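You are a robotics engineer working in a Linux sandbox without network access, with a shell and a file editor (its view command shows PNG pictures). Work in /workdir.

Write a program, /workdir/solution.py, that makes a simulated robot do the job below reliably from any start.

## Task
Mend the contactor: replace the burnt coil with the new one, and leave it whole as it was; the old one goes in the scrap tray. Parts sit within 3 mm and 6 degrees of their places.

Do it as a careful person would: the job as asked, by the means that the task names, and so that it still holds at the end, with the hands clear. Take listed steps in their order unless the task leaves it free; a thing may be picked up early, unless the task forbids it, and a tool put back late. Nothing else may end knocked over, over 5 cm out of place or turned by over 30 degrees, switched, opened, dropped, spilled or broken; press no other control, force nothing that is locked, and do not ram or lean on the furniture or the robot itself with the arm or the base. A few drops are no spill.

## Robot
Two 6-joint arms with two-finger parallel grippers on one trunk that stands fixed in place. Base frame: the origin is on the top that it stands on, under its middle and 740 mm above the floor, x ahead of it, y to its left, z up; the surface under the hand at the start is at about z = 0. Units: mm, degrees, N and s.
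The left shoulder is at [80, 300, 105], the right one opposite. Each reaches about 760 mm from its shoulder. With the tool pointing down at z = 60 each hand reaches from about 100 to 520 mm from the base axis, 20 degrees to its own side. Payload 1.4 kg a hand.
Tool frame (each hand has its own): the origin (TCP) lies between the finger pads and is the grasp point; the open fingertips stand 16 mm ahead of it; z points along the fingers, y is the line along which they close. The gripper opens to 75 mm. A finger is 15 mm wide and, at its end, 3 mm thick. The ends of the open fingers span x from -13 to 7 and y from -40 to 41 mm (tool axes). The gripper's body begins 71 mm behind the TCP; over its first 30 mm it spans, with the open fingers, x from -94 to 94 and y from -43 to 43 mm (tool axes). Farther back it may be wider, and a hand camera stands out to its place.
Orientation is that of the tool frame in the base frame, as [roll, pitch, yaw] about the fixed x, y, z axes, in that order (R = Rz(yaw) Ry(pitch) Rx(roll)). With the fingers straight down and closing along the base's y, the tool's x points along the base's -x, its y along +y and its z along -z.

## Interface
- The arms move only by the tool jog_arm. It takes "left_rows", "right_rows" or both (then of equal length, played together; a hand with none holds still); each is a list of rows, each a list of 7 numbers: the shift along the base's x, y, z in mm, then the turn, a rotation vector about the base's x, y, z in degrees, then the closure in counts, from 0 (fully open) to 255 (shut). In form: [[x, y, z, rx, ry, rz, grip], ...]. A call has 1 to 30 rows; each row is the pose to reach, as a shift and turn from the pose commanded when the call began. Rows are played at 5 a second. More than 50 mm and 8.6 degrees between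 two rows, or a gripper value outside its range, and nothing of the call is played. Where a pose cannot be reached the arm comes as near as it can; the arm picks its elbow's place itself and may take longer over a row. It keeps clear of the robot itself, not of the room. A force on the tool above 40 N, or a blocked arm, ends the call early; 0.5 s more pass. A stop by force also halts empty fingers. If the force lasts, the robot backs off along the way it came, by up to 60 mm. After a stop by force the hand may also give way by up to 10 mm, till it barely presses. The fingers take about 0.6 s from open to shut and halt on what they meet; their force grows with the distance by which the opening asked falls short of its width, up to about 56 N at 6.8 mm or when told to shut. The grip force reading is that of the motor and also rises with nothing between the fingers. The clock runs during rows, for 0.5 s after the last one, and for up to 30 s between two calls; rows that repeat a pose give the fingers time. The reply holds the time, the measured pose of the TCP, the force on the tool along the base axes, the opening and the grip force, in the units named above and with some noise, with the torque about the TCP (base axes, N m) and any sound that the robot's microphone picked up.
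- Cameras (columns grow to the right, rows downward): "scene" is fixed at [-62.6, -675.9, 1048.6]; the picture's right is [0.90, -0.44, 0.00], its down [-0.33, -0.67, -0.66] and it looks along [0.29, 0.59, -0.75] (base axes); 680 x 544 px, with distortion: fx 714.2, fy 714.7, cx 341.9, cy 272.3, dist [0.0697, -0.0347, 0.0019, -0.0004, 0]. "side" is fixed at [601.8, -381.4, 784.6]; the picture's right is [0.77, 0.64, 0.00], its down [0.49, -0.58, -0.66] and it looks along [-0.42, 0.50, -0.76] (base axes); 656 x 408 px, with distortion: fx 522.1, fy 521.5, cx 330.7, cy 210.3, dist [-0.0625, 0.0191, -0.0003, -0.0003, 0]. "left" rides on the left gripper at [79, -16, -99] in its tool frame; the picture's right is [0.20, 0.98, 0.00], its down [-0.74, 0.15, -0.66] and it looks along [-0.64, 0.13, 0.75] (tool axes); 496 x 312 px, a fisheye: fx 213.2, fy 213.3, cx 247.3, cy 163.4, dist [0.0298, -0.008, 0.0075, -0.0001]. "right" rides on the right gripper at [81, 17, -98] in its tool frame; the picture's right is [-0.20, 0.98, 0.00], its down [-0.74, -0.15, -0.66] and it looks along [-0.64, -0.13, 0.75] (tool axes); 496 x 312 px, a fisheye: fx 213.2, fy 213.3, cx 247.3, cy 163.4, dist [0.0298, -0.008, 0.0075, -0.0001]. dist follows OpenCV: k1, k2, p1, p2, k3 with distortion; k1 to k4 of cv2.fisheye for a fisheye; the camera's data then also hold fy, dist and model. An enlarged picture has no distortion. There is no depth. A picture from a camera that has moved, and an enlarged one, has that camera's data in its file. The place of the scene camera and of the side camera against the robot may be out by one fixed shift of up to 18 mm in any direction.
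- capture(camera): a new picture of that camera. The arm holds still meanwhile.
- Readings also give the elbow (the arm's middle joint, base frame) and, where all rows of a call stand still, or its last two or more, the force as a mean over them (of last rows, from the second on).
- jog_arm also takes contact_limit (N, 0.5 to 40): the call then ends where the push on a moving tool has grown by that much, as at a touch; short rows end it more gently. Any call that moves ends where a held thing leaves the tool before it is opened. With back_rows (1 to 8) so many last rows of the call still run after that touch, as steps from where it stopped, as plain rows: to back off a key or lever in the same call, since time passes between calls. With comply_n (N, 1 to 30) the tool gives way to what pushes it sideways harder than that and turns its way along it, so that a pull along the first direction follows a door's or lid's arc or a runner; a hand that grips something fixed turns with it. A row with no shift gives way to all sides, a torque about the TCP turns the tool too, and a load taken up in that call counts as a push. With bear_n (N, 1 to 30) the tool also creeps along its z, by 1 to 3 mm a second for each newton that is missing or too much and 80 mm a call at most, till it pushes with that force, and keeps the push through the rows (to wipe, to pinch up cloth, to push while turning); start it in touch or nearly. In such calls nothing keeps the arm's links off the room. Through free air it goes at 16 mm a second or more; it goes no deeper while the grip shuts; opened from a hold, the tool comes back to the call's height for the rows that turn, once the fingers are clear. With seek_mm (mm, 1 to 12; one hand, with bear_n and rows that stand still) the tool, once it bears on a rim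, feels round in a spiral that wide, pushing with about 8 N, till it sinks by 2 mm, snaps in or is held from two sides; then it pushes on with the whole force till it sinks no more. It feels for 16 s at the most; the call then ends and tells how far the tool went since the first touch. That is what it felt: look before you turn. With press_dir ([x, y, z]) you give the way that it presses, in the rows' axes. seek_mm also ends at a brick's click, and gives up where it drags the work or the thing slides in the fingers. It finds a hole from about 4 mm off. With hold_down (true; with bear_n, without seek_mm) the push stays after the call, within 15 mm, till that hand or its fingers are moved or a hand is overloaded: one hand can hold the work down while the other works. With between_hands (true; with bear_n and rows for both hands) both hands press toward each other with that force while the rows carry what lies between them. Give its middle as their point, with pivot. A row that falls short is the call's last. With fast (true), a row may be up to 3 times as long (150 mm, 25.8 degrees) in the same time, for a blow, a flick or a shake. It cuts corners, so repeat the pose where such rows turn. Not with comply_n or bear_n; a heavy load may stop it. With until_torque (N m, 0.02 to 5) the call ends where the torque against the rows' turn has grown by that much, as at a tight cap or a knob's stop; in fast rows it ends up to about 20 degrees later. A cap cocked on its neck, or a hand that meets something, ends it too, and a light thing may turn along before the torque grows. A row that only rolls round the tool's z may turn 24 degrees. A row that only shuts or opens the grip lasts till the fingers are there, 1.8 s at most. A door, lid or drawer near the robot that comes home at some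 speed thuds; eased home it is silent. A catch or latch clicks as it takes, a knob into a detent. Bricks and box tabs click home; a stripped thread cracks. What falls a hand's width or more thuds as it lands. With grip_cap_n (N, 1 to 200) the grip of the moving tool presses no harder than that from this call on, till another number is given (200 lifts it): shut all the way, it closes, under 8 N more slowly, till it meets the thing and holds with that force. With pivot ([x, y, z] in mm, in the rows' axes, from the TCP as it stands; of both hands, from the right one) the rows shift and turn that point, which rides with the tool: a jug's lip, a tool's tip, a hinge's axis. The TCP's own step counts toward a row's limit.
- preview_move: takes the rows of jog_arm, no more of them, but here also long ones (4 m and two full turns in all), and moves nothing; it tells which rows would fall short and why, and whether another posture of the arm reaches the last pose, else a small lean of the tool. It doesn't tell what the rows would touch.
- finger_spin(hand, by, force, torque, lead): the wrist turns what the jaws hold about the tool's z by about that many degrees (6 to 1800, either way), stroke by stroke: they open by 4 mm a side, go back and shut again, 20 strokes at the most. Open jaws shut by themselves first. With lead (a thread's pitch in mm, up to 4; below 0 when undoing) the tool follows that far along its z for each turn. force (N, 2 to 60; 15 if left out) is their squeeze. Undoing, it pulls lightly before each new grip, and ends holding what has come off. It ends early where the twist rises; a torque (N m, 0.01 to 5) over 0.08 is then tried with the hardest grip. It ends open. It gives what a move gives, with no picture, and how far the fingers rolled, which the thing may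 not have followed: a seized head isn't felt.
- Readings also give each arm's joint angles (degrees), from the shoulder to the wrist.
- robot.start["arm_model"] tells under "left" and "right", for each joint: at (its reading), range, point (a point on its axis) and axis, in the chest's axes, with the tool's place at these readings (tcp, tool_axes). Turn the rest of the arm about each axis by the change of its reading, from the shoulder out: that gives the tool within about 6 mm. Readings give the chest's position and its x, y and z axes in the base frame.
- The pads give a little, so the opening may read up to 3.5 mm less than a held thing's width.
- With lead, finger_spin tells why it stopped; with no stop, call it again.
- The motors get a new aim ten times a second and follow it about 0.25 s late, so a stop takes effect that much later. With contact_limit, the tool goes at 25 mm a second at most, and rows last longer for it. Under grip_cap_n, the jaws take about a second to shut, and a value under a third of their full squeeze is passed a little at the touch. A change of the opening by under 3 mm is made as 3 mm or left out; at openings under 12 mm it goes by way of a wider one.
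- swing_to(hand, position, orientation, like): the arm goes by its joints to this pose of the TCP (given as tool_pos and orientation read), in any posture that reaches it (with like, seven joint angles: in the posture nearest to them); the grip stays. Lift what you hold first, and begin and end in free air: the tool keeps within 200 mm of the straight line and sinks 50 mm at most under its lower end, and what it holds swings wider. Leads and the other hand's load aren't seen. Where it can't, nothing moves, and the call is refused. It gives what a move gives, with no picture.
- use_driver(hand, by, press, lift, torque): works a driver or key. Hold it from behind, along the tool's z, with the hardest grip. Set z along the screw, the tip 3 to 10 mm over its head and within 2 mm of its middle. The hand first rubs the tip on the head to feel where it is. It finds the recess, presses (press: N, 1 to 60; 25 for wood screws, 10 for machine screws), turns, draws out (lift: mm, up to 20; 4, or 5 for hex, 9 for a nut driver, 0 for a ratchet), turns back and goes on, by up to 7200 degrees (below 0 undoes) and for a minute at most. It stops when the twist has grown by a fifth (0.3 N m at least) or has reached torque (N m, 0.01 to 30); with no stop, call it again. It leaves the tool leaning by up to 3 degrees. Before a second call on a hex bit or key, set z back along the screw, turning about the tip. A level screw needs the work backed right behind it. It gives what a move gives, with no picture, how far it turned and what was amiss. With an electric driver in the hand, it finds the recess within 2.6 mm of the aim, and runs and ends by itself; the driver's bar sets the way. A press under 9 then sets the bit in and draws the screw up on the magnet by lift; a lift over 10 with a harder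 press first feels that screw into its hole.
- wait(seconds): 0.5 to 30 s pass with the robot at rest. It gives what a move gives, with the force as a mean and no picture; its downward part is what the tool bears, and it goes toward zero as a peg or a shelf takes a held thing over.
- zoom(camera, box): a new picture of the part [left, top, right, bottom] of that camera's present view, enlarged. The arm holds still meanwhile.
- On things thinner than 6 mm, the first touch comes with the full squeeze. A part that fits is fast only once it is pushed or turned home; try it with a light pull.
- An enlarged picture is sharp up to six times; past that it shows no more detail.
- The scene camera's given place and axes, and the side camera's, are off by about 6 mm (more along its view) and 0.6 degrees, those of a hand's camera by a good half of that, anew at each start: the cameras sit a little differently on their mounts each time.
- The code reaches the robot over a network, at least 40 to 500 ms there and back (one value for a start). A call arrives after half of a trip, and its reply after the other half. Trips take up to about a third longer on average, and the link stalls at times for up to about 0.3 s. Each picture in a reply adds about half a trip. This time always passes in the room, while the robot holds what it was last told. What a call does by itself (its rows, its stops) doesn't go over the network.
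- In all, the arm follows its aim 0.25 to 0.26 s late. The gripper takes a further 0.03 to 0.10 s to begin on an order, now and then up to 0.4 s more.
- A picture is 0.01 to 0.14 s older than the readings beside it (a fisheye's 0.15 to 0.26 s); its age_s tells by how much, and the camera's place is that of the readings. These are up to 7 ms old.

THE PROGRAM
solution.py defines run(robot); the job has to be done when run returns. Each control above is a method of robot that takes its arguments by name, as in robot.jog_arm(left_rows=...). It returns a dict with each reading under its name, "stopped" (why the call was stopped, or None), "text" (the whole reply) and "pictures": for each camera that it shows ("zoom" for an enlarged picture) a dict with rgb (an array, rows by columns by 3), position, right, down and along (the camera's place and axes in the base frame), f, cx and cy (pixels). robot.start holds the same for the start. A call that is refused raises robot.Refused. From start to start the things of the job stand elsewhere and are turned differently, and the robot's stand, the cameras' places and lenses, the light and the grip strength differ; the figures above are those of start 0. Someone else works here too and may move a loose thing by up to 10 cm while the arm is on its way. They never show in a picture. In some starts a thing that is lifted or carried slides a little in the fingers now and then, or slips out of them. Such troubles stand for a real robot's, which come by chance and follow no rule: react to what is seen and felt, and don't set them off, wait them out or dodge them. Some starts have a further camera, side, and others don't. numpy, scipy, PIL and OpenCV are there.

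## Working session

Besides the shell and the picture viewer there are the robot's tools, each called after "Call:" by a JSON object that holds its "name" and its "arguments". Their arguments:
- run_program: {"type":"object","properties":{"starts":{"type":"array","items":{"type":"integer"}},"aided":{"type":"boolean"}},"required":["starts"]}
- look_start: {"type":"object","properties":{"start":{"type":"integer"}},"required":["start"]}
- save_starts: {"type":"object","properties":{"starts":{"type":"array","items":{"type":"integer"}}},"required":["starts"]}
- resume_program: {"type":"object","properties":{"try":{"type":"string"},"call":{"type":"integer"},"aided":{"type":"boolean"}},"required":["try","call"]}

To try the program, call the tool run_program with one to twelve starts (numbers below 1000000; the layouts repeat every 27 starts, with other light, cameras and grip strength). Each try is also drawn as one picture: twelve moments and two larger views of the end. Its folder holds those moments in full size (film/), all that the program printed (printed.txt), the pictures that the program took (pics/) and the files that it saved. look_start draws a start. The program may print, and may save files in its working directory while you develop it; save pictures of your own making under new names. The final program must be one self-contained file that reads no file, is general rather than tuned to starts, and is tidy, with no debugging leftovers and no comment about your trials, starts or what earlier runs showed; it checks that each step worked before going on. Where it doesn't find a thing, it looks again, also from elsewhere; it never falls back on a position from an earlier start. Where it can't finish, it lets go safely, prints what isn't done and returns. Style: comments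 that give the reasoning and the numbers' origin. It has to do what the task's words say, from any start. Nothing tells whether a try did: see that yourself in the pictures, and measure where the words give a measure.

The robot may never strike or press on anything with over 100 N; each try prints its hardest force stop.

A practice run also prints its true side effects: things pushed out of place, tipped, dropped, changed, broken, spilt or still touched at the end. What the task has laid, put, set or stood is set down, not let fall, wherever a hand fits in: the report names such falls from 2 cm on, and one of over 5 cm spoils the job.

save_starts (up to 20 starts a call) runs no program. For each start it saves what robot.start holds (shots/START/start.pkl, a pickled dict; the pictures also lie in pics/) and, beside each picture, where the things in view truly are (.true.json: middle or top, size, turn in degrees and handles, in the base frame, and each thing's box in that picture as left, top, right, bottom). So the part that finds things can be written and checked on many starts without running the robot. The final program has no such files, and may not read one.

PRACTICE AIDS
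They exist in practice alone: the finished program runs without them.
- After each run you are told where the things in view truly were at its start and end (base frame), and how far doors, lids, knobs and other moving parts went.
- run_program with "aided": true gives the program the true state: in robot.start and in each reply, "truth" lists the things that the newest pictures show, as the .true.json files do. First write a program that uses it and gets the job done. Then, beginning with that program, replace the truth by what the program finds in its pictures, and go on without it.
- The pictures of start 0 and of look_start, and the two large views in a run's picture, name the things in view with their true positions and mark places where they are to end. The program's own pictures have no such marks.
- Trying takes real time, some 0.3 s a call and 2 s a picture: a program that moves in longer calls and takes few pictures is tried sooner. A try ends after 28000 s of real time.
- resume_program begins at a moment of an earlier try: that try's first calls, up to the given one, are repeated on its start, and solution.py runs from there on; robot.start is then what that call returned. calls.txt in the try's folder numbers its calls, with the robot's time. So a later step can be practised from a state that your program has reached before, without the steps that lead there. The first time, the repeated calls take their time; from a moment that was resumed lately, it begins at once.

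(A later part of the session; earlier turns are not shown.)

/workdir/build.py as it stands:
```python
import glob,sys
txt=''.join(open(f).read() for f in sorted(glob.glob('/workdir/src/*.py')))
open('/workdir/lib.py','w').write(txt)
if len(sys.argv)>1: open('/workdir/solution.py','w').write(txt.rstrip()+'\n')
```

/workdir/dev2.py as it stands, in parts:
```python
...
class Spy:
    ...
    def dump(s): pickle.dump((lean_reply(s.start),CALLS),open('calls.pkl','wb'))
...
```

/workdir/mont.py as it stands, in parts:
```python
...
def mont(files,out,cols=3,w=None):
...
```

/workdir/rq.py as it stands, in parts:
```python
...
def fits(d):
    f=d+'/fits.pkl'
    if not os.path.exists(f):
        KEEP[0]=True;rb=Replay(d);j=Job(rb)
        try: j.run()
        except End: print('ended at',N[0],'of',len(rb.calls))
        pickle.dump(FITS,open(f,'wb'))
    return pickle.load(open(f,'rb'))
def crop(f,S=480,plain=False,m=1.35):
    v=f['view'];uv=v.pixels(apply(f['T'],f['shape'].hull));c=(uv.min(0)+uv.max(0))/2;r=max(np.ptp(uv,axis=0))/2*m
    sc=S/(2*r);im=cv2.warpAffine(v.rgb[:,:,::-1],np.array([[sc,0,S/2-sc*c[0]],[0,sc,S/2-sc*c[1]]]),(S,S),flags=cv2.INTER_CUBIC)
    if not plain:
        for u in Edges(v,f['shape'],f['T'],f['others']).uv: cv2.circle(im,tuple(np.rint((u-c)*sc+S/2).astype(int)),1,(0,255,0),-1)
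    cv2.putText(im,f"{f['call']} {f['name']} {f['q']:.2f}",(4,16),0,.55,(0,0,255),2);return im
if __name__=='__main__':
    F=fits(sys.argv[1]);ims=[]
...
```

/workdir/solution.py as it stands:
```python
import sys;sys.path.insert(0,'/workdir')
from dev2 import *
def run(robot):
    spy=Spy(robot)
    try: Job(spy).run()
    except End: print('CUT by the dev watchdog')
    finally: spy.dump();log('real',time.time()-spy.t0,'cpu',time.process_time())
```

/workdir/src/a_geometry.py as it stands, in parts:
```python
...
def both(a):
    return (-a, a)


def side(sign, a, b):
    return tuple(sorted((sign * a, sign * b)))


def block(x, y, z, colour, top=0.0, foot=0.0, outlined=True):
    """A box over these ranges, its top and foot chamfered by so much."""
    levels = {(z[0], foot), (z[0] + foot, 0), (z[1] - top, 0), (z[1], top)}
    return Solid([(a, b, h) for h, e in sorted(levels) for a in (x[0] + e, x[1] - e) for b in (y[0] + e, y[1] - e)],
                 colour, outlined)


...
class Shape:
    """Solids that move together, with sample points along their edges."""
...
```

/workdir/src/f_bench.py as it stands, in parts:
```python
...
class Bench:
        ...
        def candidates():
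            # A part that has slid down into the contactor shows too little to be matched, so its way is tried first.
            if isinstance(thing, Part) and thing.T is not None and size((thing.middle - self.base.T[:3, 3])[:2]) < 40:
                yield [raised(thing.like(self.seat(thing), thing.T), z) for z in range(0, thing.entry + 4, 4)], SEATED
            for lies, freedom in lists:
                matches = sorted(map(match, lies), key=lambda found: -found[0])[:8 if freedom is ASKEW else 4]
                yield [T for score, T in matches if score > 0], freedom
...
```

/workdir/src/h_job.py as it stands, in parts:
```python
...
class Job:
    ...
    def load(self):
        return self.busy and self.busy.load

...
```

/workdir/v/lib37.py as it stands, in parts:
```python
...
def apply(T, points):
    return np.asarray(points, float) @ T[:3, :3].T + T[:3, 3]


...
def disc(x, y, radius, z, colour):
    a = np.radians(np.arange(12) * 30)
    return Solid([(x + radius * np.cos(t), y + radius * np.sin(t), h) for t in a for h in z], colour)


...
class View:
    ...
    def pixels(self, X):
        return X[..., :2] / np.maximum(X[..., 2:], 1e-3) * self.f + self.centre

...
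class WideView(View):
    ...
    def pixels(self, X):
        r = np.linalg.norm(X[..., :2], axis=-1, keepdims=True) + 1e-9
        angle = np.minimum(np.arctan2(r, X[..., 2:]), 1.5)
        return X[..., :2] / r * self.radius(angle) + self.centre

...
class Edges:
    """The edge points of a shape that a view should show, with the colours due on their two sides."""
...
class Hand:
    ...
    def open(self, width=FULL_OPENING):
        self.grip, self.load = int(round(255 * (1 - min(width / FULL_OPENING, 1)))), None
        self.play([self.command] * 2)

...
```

```bash
cd /workdir && cat src/c_vision.py && cat dev2.py && cat t78.py
```

```text
# ----------------------------------------------------------------------------------------------
# Vision: a shape's edges are projected into a picture and drawn to the edges found there.
# ----------------------------------------------------------------------------------------------

class View:
    """A picture without distortion; T is the camera's pose, as well as it is known."""

    def __init__(self, picture, scale=1.0):
        self.rgb = cv2.resize(picture["rgb"], None, fx=scale, fy=scale, interpolation=cv2.INTER_AREA)
        self.f = scale * picture["f"]
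        self.centre = (np.array([picture["cx"], picture["cy"]]) + 0.5) * scale - 0.5
        axes = np.array([picture["right"], picture["down"], picture["along"]]).T
        self.T = pose(Rotation.from_matrix(axes).as_matrix(), picture["position"])
        self.smooth = cv2.GaussianBlur(self.rgb.astype(np.float32), (0, 0), 0.7)

    def pixels(self, X):
        return X[..., :2] / np.maximum(X[..., 2:], 1e-3) * self.f + self.centre

    def rays(self, uv):
        return np.c_[(uv - self.centre) / self.f, np.ones(len(uv))]

    def inside(self, uv, border=3):
        return ((uv > border) & (uv < np.array(self.rgb.shape[1::-1]) - 1 - border)).all(-1)

    def on_level(self, uv, z):
        """Where these pixels' rays cross the height z."""
        rays = self.rays(np.asarray(uv, float)) @ self.T[:3, :3].T
        return self.T[:3, 3] + rays * ((z - self.T[2, 3]) / np.minimum(rays[:, 2:], -1e-3))


class WideView(View):
    """A hand camera's whole picture, through its fisheye lens."""

    def __init__(self, picture):
        super().__init__(picture)
        self.dist = picture["dist"]

    def pixels(self, X):
        r = np.linalg.norm(X[..., :2], axis=-1, keepdims=True) + 1e-9
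        angle = np.minimum(np.arctan2(r, X[..., 2:]), 1.5)
        return X[..., :2] / r * self.radius(angle) + self.centre

    def radius(self, angle):
        return self.f * angle * np.polyval([*self.dist[::-1], 1], angle ** 2)

    def rays(self, uv):
        angles, r = np.linspace(0, 1.5, 100), np.linalg.norm(uv - self.centre, axis=1)[:, None] + 1e-9
        return np.c_[(uv - self.centre) / r * np.tan(np.interp(r, self.radius(angles), angles)), np.ones(len(uv))]

    def shows(self, X):
        """The lens's round picture ends about 65 degrees from its axis, and is poor beyond 60."""
        return self.inside(self.pixels(X)) & (X[..., 2] > 0.5 * np.linalg.norm(X, axis=-1))

    def box_for(self, X):
        """The box to enlarge so that these points show, as far as they lie within the lens's angle.

        An enlargement is the undistorted square round the box's corners, which towards the lens's rim is
        much wider than the box. So the box's sides are moved till its corners span just the points.
        """
        def sides(span):
            (left, top), (right, bottom), (x, y) = *span, span.mean(0)
            uv = self.pixels(np.array([(left, y, 1), (x, top, 1), (right, y, 1), (x, bottom, 1)]))
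            return uv[range(4), [0, 1, 0, 1]].reshape(2, 2)
        flat = X[:, :2] / np.maximum(X[:, 2:], 1e-3)
        flat /= np.maximum(np.linalg.norm(flat, axis=1)[:, None] / np.tan(np.radians(60)), 1)
        wanted = sides(np.array([flat.min(0), flat.max(0)])) + [[-5], [5]]
        box, limit = wanted.copy(), np.array(self.rgb.shape[1::-1])
        for _ in range(20):
            corners = self.rays(np.array([(u, v) for u in box[:, 0] for v in box[:, 1]]))[:, :2]
            box += 0.4 * (wanted - sides(np.array([corners.min(0), corners.max(0)])))
            low = np.clip(np.minimum(box[0], box.mean(0) - 12), 0, limit - 24)
            box = np.array([low, np.clip(box[1], low + 24, limit)])
        return [int(round(v)) for v in box.ravel()]


def trace(scene, rays):
    """Depth, colour, normal and index of what each ray meets; scene lists (shape, pose in the camera)."""
    depth, normal = np.full(len(rays), np.inf), np.zeros((len(rays), 3))
    colour, which = np.tile(np.array(MAT, float), (len(rays), 1)), np.full(len(rays), -1)
    for k, (shape, T) in enumerate(scene):
        corners = apply(T, shape.hull)
        near = np.arange(len(rays))
        if corners[:, 2].min() > 1:
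            flat = corners[:, :2] / corners[:, 2:]
            near = np.flatnonzero(((rays[:, :2] >= flat.min(0)) & (rays[:, :2] <= flat.max(0))).all(1))
        if len(near) and corners[:, 2].max() > 1:
            d, c, n = shape.cast(inv(T)[:3, 3], rays[near] @ T[:3, :3])
            first = d < depth[near]
            i = near[first]
            depth[i], colour[i], normal[i], which[i] = d[first], c[first], n[first] @ T[:3, :3].T, k
    return depth, colour, normal, which


def hue(colour):
    """Colour without its brightness; the added 30 keeps the grain of dark pixels out of it."""
    return (colour + 10) / (colour.sum(-1, keepdims=True) + 30)


class Edges:
    """The edge points of a shape that a view should show, with the colours due on their two sides."""

    def __init__(self, view, shape, T, others=()):
        scene = [(shape, T), *others]
        X, along = shape.outline(T)
        uv = view.pixels(X)
        tangent = view.pixels(X + 0.01 * along) - uv
        length = np.linalg.norm(tangent, axis=1)
        # An edge that points at the camera has no direction in the picture.
        i = np.flatnonzero((X[:, 2] > 20) & view.inside(uv) & (length > 0.002 * view.f / np.abs(X[:, 2])))
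        i = i[trace(scene, view.rays(uv[i]))[0] > X[i, 2] - 0.35]
        normal = np.c_[-tangent[i, 1], tangent[i, 0]] / length[i, None]
        a, b = (trace(scene, view.rays(uv[i] + s * 0.8 * normal)) for s in (-1, 1))
        # It shows only where colour, facing or depth differ across it.
        real = ((np.abs(a[1] - b[1]).max(1) > 1) | (np.linalg.norm(a[2] - b[2], axis=1) > 0.9)
                | (np.abs(np.minimum(a[0], 1e4) - np.minimum(b[0], 1e4)) > 5))
        self.view, self.X, self.uv, self.normal = view, X[i][real], uv[i][real], normal[real]
        before, after = a[1][real], b[1][real]
        # Shading changes brightness up to about twofold, so only a larger step has a sure sign.
        ratio = np.log(after.sum(1) / before.sum(1))
        self.brighter = np.sign(ratio) * (np.abs(ratio) > 0.75)
        step = hue(after) - hue(before)
        self.tint = step * (np.linalg.norm(step, axis=1) > 0.07)[:, None]
        self.sure = (self.brighter != 0) | self.tint.any(1)

    def __len__(self):
        return len(self.X)

    def candidates(self, reach, count):
        """Offsets (pixels, along the normal) and weights of the best edges within reach of each point."""
        s = np.arange(-reach - 2, reach + 3.0)
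        tangent = np.c_[self.normal[:, 1], -self.normal[:, 0]]
        strip = 0
        for k in (-1.5, 0, 1.5):
            at = (self.uv[:, None] + s[:, None] * self.normal[:, None] + k * tangent[:, None]).astype(np.float32)
            strip = strip + cv2.remap(self.view.smooth, at[..., 0], at[..., 1], cv2.INTER_LINEAR,
                                      borderMode=cv2.BORDER_REPLICATE) / 3
        slope = (strip[:, 2:] - strip[:, :-2]) / 2
        right = slope.sum(2) * self.brighter[:, None] >= 0
        right &= np.einsum("nsk,nk->ns", hue(strip[:, 2:]) - hue(strip[:, :-2]), self.tint) >= 0
        r = np.linalg.norm(slope, axis=2)
        a, b, c = r[:, :-2], r[:, 1:-1], r[:, 2:]
        # 2.5 grey levels a pixel is above the grain; from 6 on, more contrast adds little weight.
        strength = np.where((b >= a) & (b > c) & (b > 2.5) & right[:, 1:-1], b, 0)
        pick = np.arange(len(r))[:, None], np.argsort(-strength, axis=1)[:, :count]
        strength = strength[pick]
        fine = 0.5 * (a - c)[pick] / np.minimum((a - 2 * b + c)[pick], -1e-6) * (strength > 0)
        return pick[1] - reach + fine, strength / (strength + 6)

    def jacobian(self, T):
        """Pixels along each normal for a small twist of the frame T."""
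        X, n = self.X, self.normal
        g = self.view.f * np.c_[n / X[:, 2:], -(n * X[:, :2]).sum(1) / X[:, 2] ** 2]
        return np.c_[g @ T[:3, :3], np.radians(np.cross(X - T[:3, 3], g)) @ T[:3, :3]]


class Fit:
    """The pose T of a shape in a camera's frame, from a guess and the spread of its error.

    The spread is six standard deviations (or a 6 x 6 root of the covariance) for the shift and turn
    of the frame `about`, which is given in the shape's own frame. quality is the share of the edges
    that were found where the result puts them, and closeness their mean match.
    """

    def __init__(self, view, shape, guess, spread, others=(), about=np.eye(4), wide=1):
        root = np.diag(spread) if np.ndim(spread) == 1 else np.asarray(spread)
        frame0 = frame = guess @ about
        self.T, self.closeness, self.information = guess, 0.0, np.zeros((6, 6))
        for reach in [None] * wide + [8, 4]:
            edges = Edges(view, shape, frame @ inv(about), others)
            if len(edges) < 12:
                self.quality, self.count = 0.0, 0
                return
            plain = edges.jacobian(frame)
            self.J, self.prior = plain @ root, np.linalg.solve(root, untwist(inv(frame0) @ frame))
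            # Neighbouring points share their errors, so they count as 120 independent ones at most.
            self.share = min(1, 120 / len(edges))
            if reach is None:
                u = self.search(edges)
            else:
                self.offsets, self.weights = edges.candidates(reach, 3)
                u, _, weight, found = self.refine(np.zeros(6), reach / 3, 0.9)
                # A few points fit something by chance, so ten more count as not found. Edges with a sure sign
                # tell most, so the share among all edges counts only as much as ten of those.
                hit, self.count, self.closeness = found > 0.15, len(edges), found.mean()
                self.quality = (hit[edges.sure].sum() + 10 * hit.sum() / (self.count + 10)) / (edges.sure.sum() + 10)
                self.information = plain.T @ (plain * weight[:, None])
            frame = frame @ twist(root @ u)
            self.T = frame @ inv(about)

    @property
    def merit(self):
        """To choose between fits: one that hides most of the shape behind something has little to get wrong."""
        return self.quality * self.count / (self.count + 100)

    def beats(self, likelier):
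        """Whether this fit is so clearly the better one that it replaces that of a likelier pose."""
        return likelier is None or self.merit > likelier.merit + 0.06

    def refine(self, u, first, last):
        """Least squares with soft matches, whose width in pixels shrinks from first to last."""
        for width in np.geomspace(first, last, 8):
            match = self.weights * np.exp(-0.5 * ((self.offsets - (self.J @ u)[:, None]) / width) ** 2)
            total = match.sum(1)
            weight = total / (total + 0.1) * self.share / width ** 2
            aim = (match * self.offsets).sum(1) / (total + 1e-9)
            u = np.linalg.solve(self.J.T @ (self.J * weight[:, None]) + np.eye(6),
                                self.J.T @ (weight * aim) - self.prior)
        found = match.max(1)
        return u, found.sum() * self.share - 0.5 * ((u + self.prior) ** 2).sum(), weight, found

    def search(self, edges):
        """Scores many poses within the spread and refines the best, so that a near edge cannot trap the fit."""
        reach = int(np.clip(2.5 * np.linalg.norm(self.J, axis=1).max(), 6, 60))
        self.offsets, self.weights = edges.candidates(reach, 8)
        random = np.random.default_rng(0)
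        trials = 1.2 * random.normal(size=(3000, 6))
        trials[0] = 0
        width, some = max(1.5, reach / 10), random.permutation(len(edges))[:300]
        grid = np.arange(-reach - 1, reach + 2)
        nearness = np.exp(-0.5 * ((grid - self.offsets[some, :, None]) / width) ** 2)
        table = (self.weights[some, :, None] * nearness).max(1)
        table[:, [0, -1]] = 0
        at = np.clip(np.rint(trials @ self.J[some].T).astype(int) + reach + 1, 0, len(grid) - 1)
        best = np.argsort(-table[np.arange(len(some)), at].sum(1))[:20]
        return max((self.refine(trials[k], width, 1.2) for k in best), key=lambda r: r[1])[0]


import sys,pickle,time,os,glob;sys.path.insert(0,'/workdir')
import lib
from lib import *
from dv import draw,mont,load,plot
np.set_printoptions(precision=2,suppress=True,linewidth=220)
LIMIT=[1000,2000];LOG=[None];N=[0];CALLS=[];FITS=[];T0=[0]
def log(*a):
    if LOG[0]: print(f'[{N[0]}]',*a,file=LOG[0],flush=True)
NAMES={id(getattr(lib,n)):n for n in 'BASE COVER CARRIER NEW_COIL OLD_COIL SPRING TRAY WHOLE'.split()}
def lean_reply(r):
    r=dict(r);r['pictures']={k:{a:b for a,b in p.items() if a!='rgb'} for k,p in r.get('pictures',{}).items()};return r
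class Spy:
    def __init__(s,rb):
        s.rb,s.start,s.Refused=rb,rb.start,rb.Refused;LOG[0]=open('log.txt','w');s.t0=time.time()
    def __getattr__(s,name):
        f=getattr(s.rb,name)
        def g(**k):
            if N[0]>LIMIT[0] or time.time()-s.t0>LIMIT[1]: raise End()
            try: r=f(**k)
            except s.Refused as e: log('!! REFUSED',name,e,str(k)[:300]);raise
            N[0]+=1;CALLS.append((name,k,lean_reply(r)));T0[0]=r.get('time',T0[0])
            extra=[l for l in r['text'].split('\n') if 'sound' in l or 'hear' in l]
            if r['stopped'] or extra: log(f'!! {name}',r['stopped'],extra)
            return r
        return g
    def dump(s): pickle.dump((lean_reply(s.start),CALLS),open('calls.pkl','wb'))
class End(BaseException): pass
class Replay:
    class Refused(Exception): pass
    def __init__(s,d,until=10**9,out=None):
        s.start,s.calls=pickle.load(open(d+'/calls.pkl','rb'));s.until=until;N[0]=0;LOG[0]=out;FITS.clear()
        rd=lambda f:cv2.imread(f)[:,:,::-1].copy()
        for c,p in s.start['pictures'].items(): p['rgb']=rd(f'{d}/pics/000_{c}.png')
        s.files=[f for f in sorted(glob.glob(d+'/pics/*.png'),key=lambda f:int(os.path.basename(f).split('_')[0])) if '/000_' not in f];s.rd=rd
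    def __getattr__(s,name):
        def g(**k):
            if N[0]>=min(len(s.calls),s.until) or s.calls[N[0]][0]!=name: raise End()
            r=lean_reply(s.calls[N[0]][2]);N[0]+=1
            for p in r['pictures'].values(): p['rgb']=s.rd(s.files.pop(0))
            return r
        return g
KEEP=[False]
_fit=Fit.__init__
def fit(self,view,shape,guess,spread,others=(),about=np.eye(4),wide=1):
    _fit(self,view,shape,guess,spread,others,about,wide)
    n=NAMES.get(id(shape),'fingers')
    log(f'    fit {n} q={self.quality:.2f} n={self.count} f={view.f:.0f} d={untwist(inv(guess)@self.T).round(1)}')
    if KEEP[0]: FITS.append(dict(call=N[0],name=n,view=view,shape=shape,guess=guess,T=self.T,q=self.quality,spread=spread,about=about,wide=wide,others=others))
Fit.__init__=fit
def show(f,scale=1,guess=False):
    im=draw(f['view'],[(f['shape'],f['guess' if guess else 'T'])],scale,f['others'])
    cv2.putText(im,f"{f['call']} {f['name']} {f['q']:.2f}",(4,16),0,.55,(0,0,255),2);return im
def chartpic(b,name=None):
    im=np.zeros(b.bare.shape+(3,),np.uint8);im[b.bare]=(180,120,60)
    for t in b.standing():
        m=t.distance(CELLS+(0,0,max(2,t.T[2,3]+1)))<0
        im[m]=im[m]//2+np.array((0,0,120) if t.name=='something' else (0,120,0),np.uint8)
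    im=cv2.resize(im[::-1,::-1],None,fx=2,fy=2,interpolation=cv2.INTER_NEAREST)
    if name: cv2.imwrite(name,im)
    return im
def wrap(cls,name,after=None):
    f=getattr(cls,name)
    def g(self,*a,**k):
        d=' '.join(getattr(x,'name',x) if hasattr(x,'name') or isinstance(x,str) else '' for x in a)
        if not after: log(f'> {name} {d} t={T0[0]}')
        try: r=f(self,*a,**k)
        except Trouble as e:
            if not getattr(e,'seen',0): e.seen=1;log(f'!! TROUBLE in {name}: {e}')
            raise
        if after: log(after(self,r,*a,**k))
        return r
    setattr(cls,name,g)
for n in 'take put find insert set_down press recover survey steer unload pick_out tip_in'.split(): wrap(Job,n)
def _st(h,r,goal,pace=0,free=0): return f'  straight {h.name[0]} to {goal[:3,3].round(1)} short {r.round(1)} F {h.force} w {h.width}'
wrap(Hand,'straight',_st);wrap(Hand,'nudge',lambda h,r,g,p:f'  nudge z {g[2,3]:.1f} short {between(h.tool,g).round(1)} F {h.force} fr {h.friction[:,1:3].ravel().round(1)}')
wrap(Hand,'lower',lambda h,r,most,push=0:f'  lower {most:.1f} held={r} z {(h.tool@h.hold)[2,3]:.1f} F {h.force}')
wrap(Hand,'bear',lambda h,r,f:f'  bear {f.round(1)} z {h.tool[2,3]:.1f} lean {lean(h.tool@h.hold):.1f} F {h.force} M {h.reply[h.name+"_ft_torque"]}')
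wrap(Hand,'feel_round',lambda h,r:f'  feel z {(h.tool@h.hold)[2,3]:.1f}')
wrap(Hand,'shut',lambda h,r,f:f'  shut w {h.width}')
wrap(Planner,'taking',lambda p,r,part,place,beside:f'  taking {r[1].name} {r[0].name} q={r[1].joints_for(r[0].T@r[2]).round()} grasp={untwist(r[2]@spin(0,180,0)).round()} w={r[3]} {tuple(map(int,r[4]))}')
wrap(Planner,'leaving',lambda p,r,h,place:f'  leaving {r[0]} {untwist(r[1]).round()} q={h.joints_for(r[1]@inv(h.hold)).round()} hold={untwist(inv(h.hold)@spin(0,180,0)).round(1)}')
wrap(Planner,'route',lambda p,r,h,q:f'  route {h.name} n={len(r)} top={h.tool_at(r)[:,2,3].max():.0f}')
_is=Job.is_in
def is_in(self,part,place):
    r=_is(self,part,place)
    if place=='seat' and part.known and N[0]!=getattr(part,'ln',0) and not setattr(part,'ln',N[0]) and size(part.T[:2,3]-self.bench.base.T[:2,3])<20: log(f'  in seat {part.name} {r}',untwist(inv(part.like(self.bench.seat(part),part.T))@part.T).round(1))
    return r
Job.is_in=is_in
_gb=lib.gap_between
def gb(*a):
    r=_gb(*a);log(f'    gap {r[0]:.2f} {r[1]:.2f}');return r
lib.gap_between=gb
wrap(Hand,'rise',lambda h,r,z:f'  rise to {z:.1f} got {h.tool[2,3]:.1f} slack {h.slack(h.q):.1f}')
wrap(Planner,'lacking',lambda p,r,h:f'  lacking {r}')
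wrap(Job,'carry',lambda j,r,h,q:f'  carry {r}')
from rq import *
V=[]
for d in ('037_start122','036_start116','037_start125','036_start115'):
    F=fits('runs/'+d);by={}
    for f in F:
        if f['call'] not in by or f['q']>by[f['call']]['q']: by[f['call']]=f
    print(d,' '.join(f"{c}:{f['q']:.2f}" for c,f in by.items() if f['q']>.6))
```

```bash
cd /workdir && python3 build.py && cat > t79.py <<'EOF'
from rq import *
import time
V=[]
for d,calls in (('037_start122',(112,151,242,246,)),('036_start116',(101,)),('037_start125',(131,)),('036_start115',(152,))):
    F=fits('runs/'+d);by={}
    for f in F:
        if f['name']=='CARRIER' and (f['call'] not in by or f['q']>by[f['call']]['q']): by[f['call']]=f
    print(d,' '.join(f"{c}:{f['q']:.2f}" for c,f in by.items() if f['q']>.6))
    V+=[by[c] for c in calls if c in by]
    V+=[f for c,f in by.items() if 80<=c<=98 and f['q']>.7][::3][:2]
pickle.dump(V,open('v/carr.pkl','wb'))
print(len(V))
mont([crop(f,S=400) for f in V[:12]],'v/a.png',4)
EOF
python3 t79.py
```

```text
037_start122 82:0.89 85:0.91 90:0.93 92:0.91 97:0.89 99:0.75 112:0.68 150:0.74 151:0.70 241:0.72 242:0.70 245:0.83 246:0.74
036_start116 85:0.92 88:0.92 91:0.92 95:0.91 101:0.75
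037_start125 80:0.87 83:0.90 87:0.88 131:0.73
036_start115 86:0.91 89:0.91 92:0.89 94:0.91 98:0.89 152:0.73
14
```

View /workdir/v/a.png

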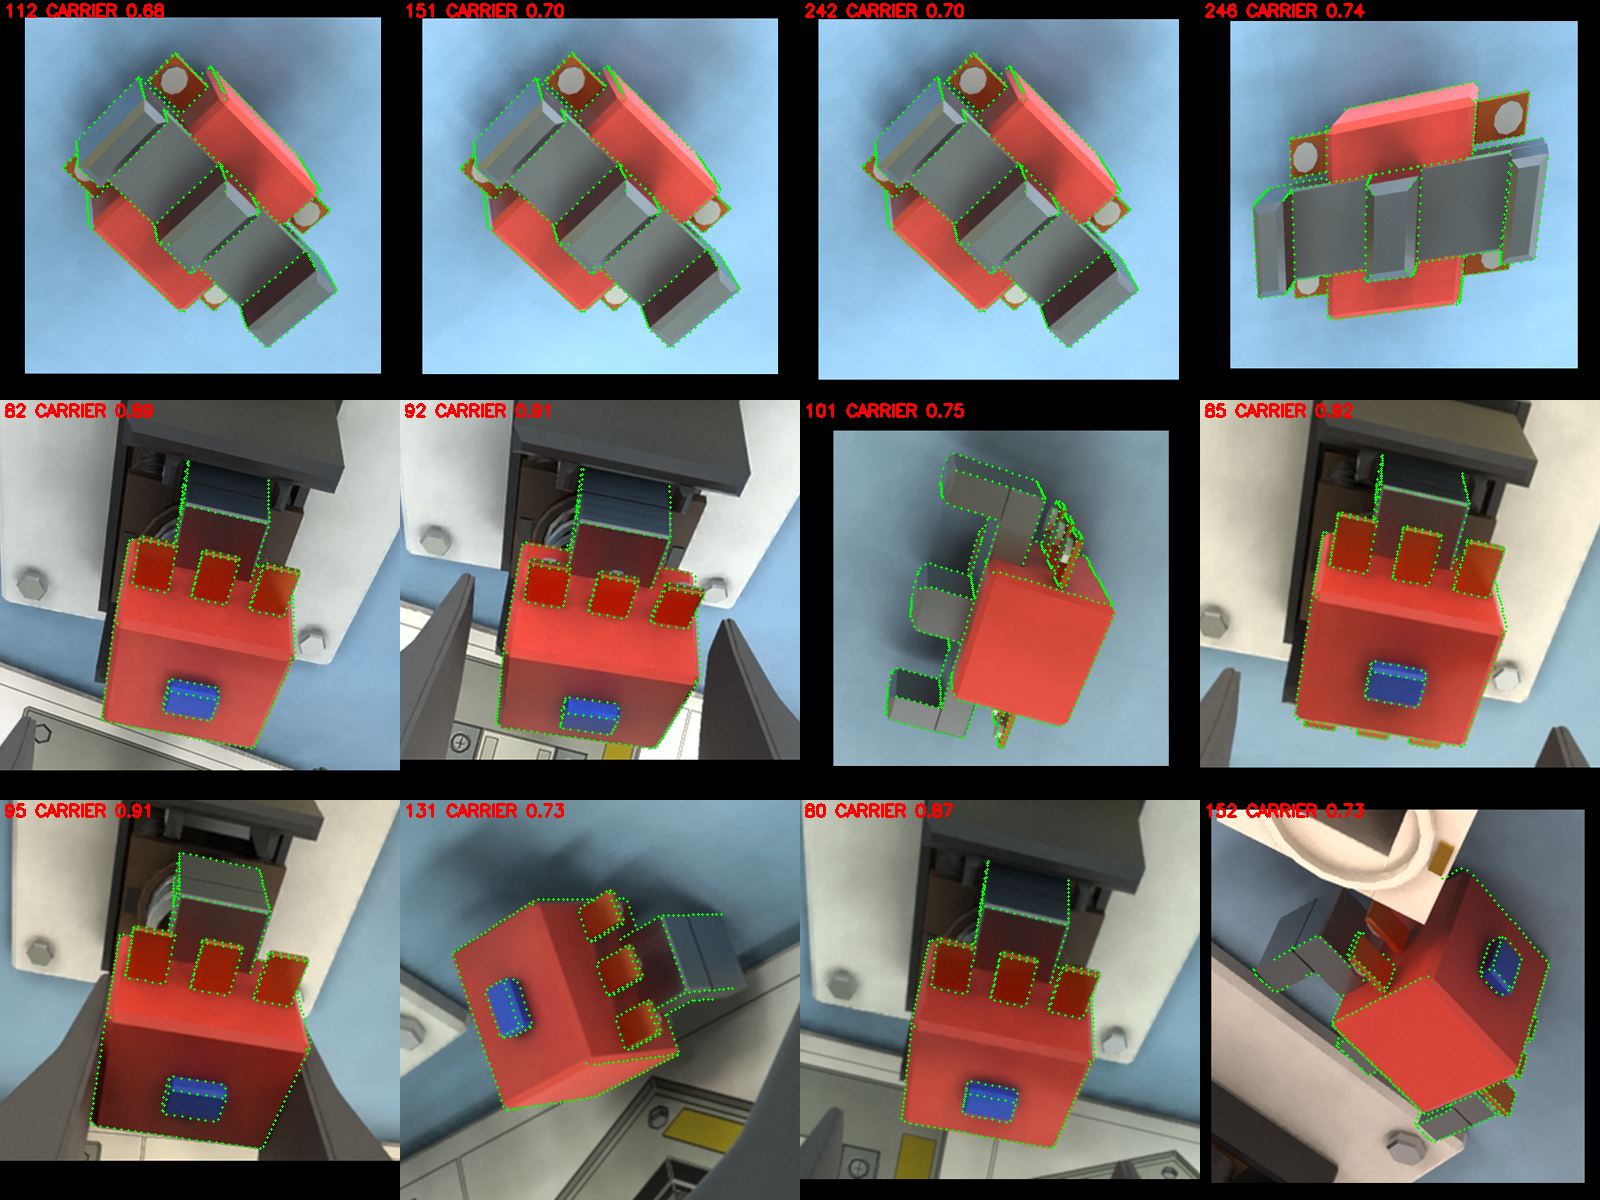

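```bash
cd /workdir && sed -n '/^def block/,/^def disc/p' src/a_geometry.py && cat > t80.py <<'EOF'
from rq import *
import time,dev2
V=pickle.load(open('v/carr.pkl','rb'))
P=dict(bx=31,by=9.5,b0=14,b1=22.8,mx=5.5,mf=2,rx=16,ry=20,r0=14,r1=46,rt=1.5,rf=1.5,ux=3.5,uy=5.8,ut=0.0,ox=24,of=0.6,tx=27,tw=4,t0=31,t1=32.5,ty=13.5,bt=0.0)
def shape(p):
    g=lambda k:max(p[k],0)
    s=[block(both(p['bx']),both(p['by']),(p['b0'],p['b1']),IRON,top=g('bt')),
       block(both(p['mx']),both(p['by']),(0,p['b0']),IRON,foot=g('mf')),
       block(both(p['rx']),both(p['ry']),(p['r0'],p['r1']),RED,top=g('rt'),foot=g('rf')),
       block(both(p['ux']),both(p['uy']),(p['r1'],50),BLUE,top=g('ut'))]
    for k in (-1,1):
        s+=[block(side(k,p['ox'],p['bx']),both(p['by']),(0,p['b0']),IRON,foot=g('of'))]
        s+=[block(side(k,p['rx'],p['tx']),(y-p['tw'],y+p['tw']),(p['t0'],p['t1']),TAB) for y in (-p['ty'],0,p['ty'])]
    return Shape(s)
def score(p,show=False):
    S=shape(p);fs=[Fit(f['view'],S,f['T'],(1,1,1,1,1,1),f['others'],wide=0) for f in V]
    if show: print(' '.join(f'{f.quality:.2f}' for f in fs),flush=True)
    return np.mean([f.closeness+f.quality for f in fs])
t=time.time();best=score(P,True);print(best,time.time()-t)
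for step in (1.0,0.5,0.25):
  for rep in range(2 if step==1 else 1):
    for k in P:
        for d in (step,-step):
            ok=False
            for _ in range(4):
                Q=dict(P);Q[k]+=d
                if Q[k]<0: break
                try: s=score(Q)
                except Exception as e: break
                if s>best+0.002: P,best,ok=Q,s,True
                else: break
            if ok: break
    print(step,round(best,3),P,flush=True);score(P,True)
EOF
timeout 550 python3 t80.py
```

```text
def block(x, y, z, colour, top=0.0, foot=0.0, outlined=True):
    """A box over these ranges, its top and foot chamfered by so much."""
    levels = {(z[0], foot), (z[0] + foot, 0), (z[1] - top, 0), (z[1], top)}
    return Solid([(a, b, h) for h, e in sorted(levels) for a in (x[0] + e, x[1] - e) for b in (y[0] + e, y[1] - e)],
                 colour, outlined)


def disc(x, y, radius, z, colour):
0.68 0.70 0.69 0.73 0.89 0.91 0.74 0.92 0.90 0.72 0.87 0.73 0.92 0.91
1.3363821616330276 0.44819021224975586
1.0 1.35 {'bx': 31, 'by': 9.5, 'b0': 14, 'b1': 22.8, 'mx': 5.5, 'mf': 2, 'rx': 16, 'ry': 20, 'r0': 14, 'r1': 46, 'rt': 1.5, 'rf': 1.5, 'ux': 3.5, 'uy': 5.8, 'ut': 0.0, 'ox': 24, 'of': 0.6, 'tx': 27, 'tw': 4, 't0': 32.0, 't1': 31.5, 'ty': 13.5, 'bt': 0.0}
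0.68 0.70 0.69 0.73 0.94 0.93 0.69 0.90 0.93 0.76 0.94 0.71 0.94 0.95
1.0 1.35 {'bx': 31, 'by': 9.5, 'b0': 14, 'b1': 22.8, 'mx': 5.5, 'mf': 2, 'rx': 16, 'ry': 20, 'r0': 14, 'r1': 46, 'rt': 1.5, 'rf': 1.5, 'ux': 3.5, 'uy': 5.8, 'ut': 0.0, 'ox': 24, 'of': 0.6, 'tx': 27, 'tw': 4, 't0': 32.0, 't1': 31.5, 'ty': 13.5, 'bt': 0.0}
0.68 0.70 0.69 0.73 0.94 0.93 0.69 0.90 0.93 0.76 0.94 0.71 0.94 0.95
0.5 1.364 {'bx': 31, 'by': 9.5, 'b0': 14, 'b1': 22.8, 'mx': 5.5, 'mf': 1.5, 'rx': 16, 'ry': 20, 'r0': 13.5, 'r1': 46, 'rt': 1.5, 'rf': 1.5, 'ux': 3.5, 'uy': 5.8, 'ut': 0.5, 'ox': 24, 'of': 1.1, 'tx': 27, 'tw': 4, 't0': 32.0, 't1': 31.5, 'ty': 13.5, 'bt': 0.0}
0.67 0.70 0.70 0.77 0.95 0.92 0.62 0.89 0.93 0.76 0.94 0.74 0.92 0.95
0.25 1.382 {'bx': 31, 'by': 9.5, 'b0': 14, 'b1': 22.8, 'mx': 5.5, 'mf': 1.5, 'rx': 16, 'ry': 20, 'r0': 13.5, 'r1': 45.75, 'rt': 1.25, 'rf': 1.5, 'ux': 3.5, 'uy': 5.8, 'ut': 0.5, 'ox': 24, 'of': 1.1, 'tx': 27, 'tw': 4, 't0': 31.75, 't1': 31.5, 'ty': 13.5, 'bt': 0.0}
0.70 0.71 0.72 0.80 0.98 0.94 0.63 0.88 0.94 0.74 0.97 0.73 0.96 0.96
```

```bash
cd /workdir && cat > t81.py <<'EOF'
from rq import *
V=pickle.load(open('v/carr.pkl','rb'))
mont([crop(V[k],S=700,m=1.1) for k in (0,3,6,11)],'v/a.png',2)
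EOF
python3 t81.py
```

```text
(no output)
```

View /workdir/v/a.png

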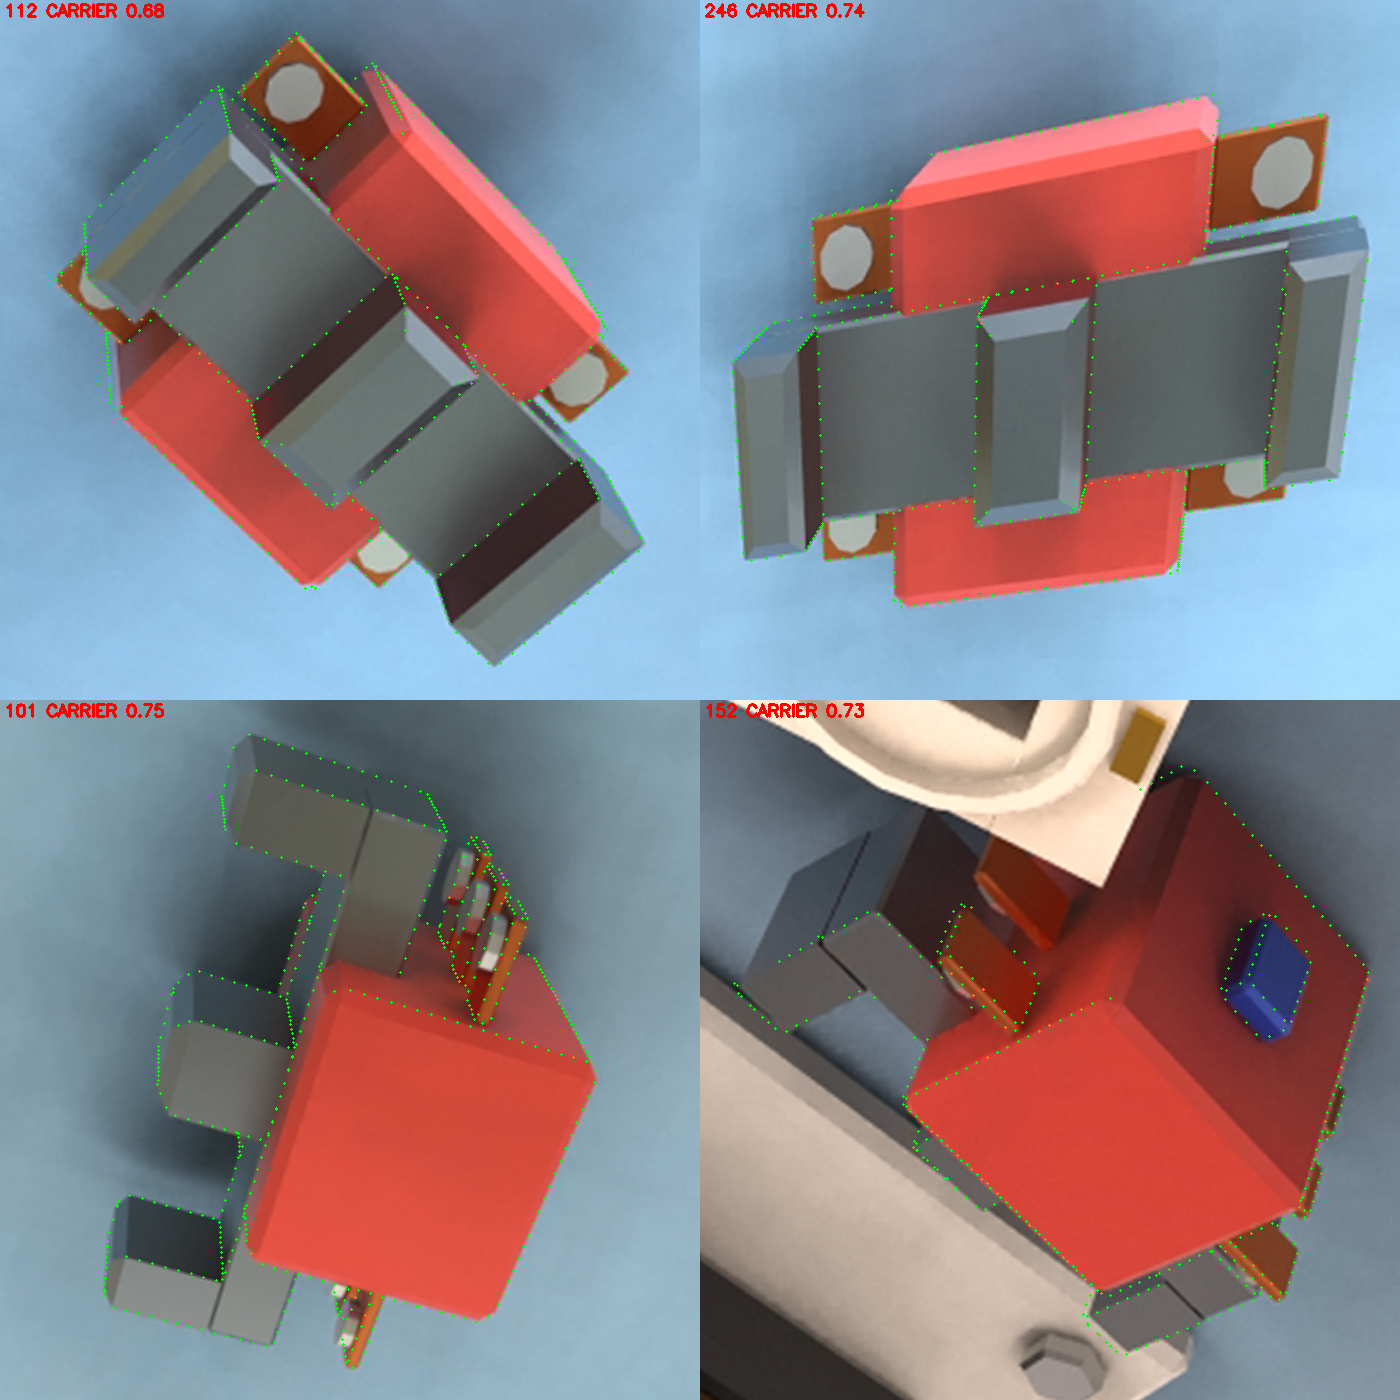

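```bash
cd /workdir && cat > t82.py <<'EOF'
from rq import *
V=pickle.load(open('v/carr.pkl','rb'))
def shape(r0=14.3,of=2,con=True,t0=31,t1=32.2,ut=.5,rf=1.5,c0=29.2):
    s=[block(both(31),both(9.5),(14,22.8),IRON),
       block(both(5.5),both(9.5),(0,14),IRON,foot=2),
       block(both(16),both(20),(r0,46),RED,top=1.5,foot=rf),
       block(both(3.5),both(5.8),(46,50),BLUE,top=ut)]
    for k in (-1,1):
        s+=[block(side(k,24,31),both(9.5),(0,14),IRON,foot=of)]
        s+=[block(side(k,16,27),(y-4,y+4),(t0,t1),TAB) for y in (-13.5,0,13.5)]
        if con: s+=[disc(k*22.7,y,3,(c0,t0),PLATE) for y in (-13.5,0,13.5)]
    return Shape(s)
def pic(f,S_,S=700):
    fit=Fit(f['view'],S_,f['T'],(1,1,1,1,1,1),f['others'],wide=0)
    v=f['view'];uv=v.pixels(apply(fit.T,S_.hull));c=(uv.min(0)+uv.max(0))/2;r=max(np.ptp(uv,axis=0))/2*1.1
    sc=S/(2*r);im=cv2.warpAffine(v.rgb[:,:,::-1],np.array([[sc,0,S/2-sc*c[0]],[0,sc,S/2-sc*c[1]]]),(S,S),flags=cv2.INTER_CUBIC)
    e=Edges(v,S_,fit.T,f['others']);o,w=e.candidates(4,3);hit=(w*np.exp(-.5*(o/.9)**2)).max(1)>.15
    for u,h,s in zip(e.uv,hit,e.sure): cv2.circle(im,tuple(np.rint((u-c)*sc+S/2).astype(int)),2 if s else 1,(0,255,0) if h else (0,0,0) if s else (255,0,255),-1)
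    cv2.putText(im,f"{f['call']} {fit.quality:.2f} f={v.f:.0f} z={fit.T[2,3]:.0f}",(4,16),0,.55,(0,0,255),2);return im
if __name__=='__main__':
    for kw in (dict(r0=14,of=.6,con=False,t1=32.5,ut=0),{},dict(con=False),dict(r0=15),dict(r0=16),dict(of=1.5)):
        S=shape(**kw);print(kw,' '.join(f"{Fit(f['view'],S,f['T'],(1,1,1,1,1,1),f['others'],wide=0).quality:.2f}" for f in V))
    mont([pic(V[k],shape()) for k in (0,3,6,11)],'v/a.png',2)
EOF
python3 t82.py
```

```text
{'r0': 14, 'of': 0.6, 'con': False, 't1': 32.5, 'ut': 0} 0.68 0.70 0.69 0.73 0.89 0.91 0.74 0.92 0.90 0.72 0.87 0.73 0.92 0.91
{} 0.71 0.73 0.71 0.75 0.93 0.89 0.70 0.90 0.90 0.74 0.90 0.75 0.93 0.90
{'con': False} 0.66 0.69 0.66 0.72 0.93 0.92 0.70 0.90 0.90 0.75 0.90 0.74 0.93 0.93
{'r0': 15} 0.73 0.73 0.72 0.77 0.93 0.85 0.69 0.89 0.91 0.71 0.90 0.59 0.92 0.87
{'r0': 16} 0.73 0.74 0.73 0.78 0.93 0.86 0.69 0.89 0.90 0.68 0.91 0.57 0.91 0.87
{'of': 1.5} 0.71 0.72 0.71 0.76 0.93 0.90 0.72 0.90 0.90 0.74 0.91 0.74 0.93 0.90
```

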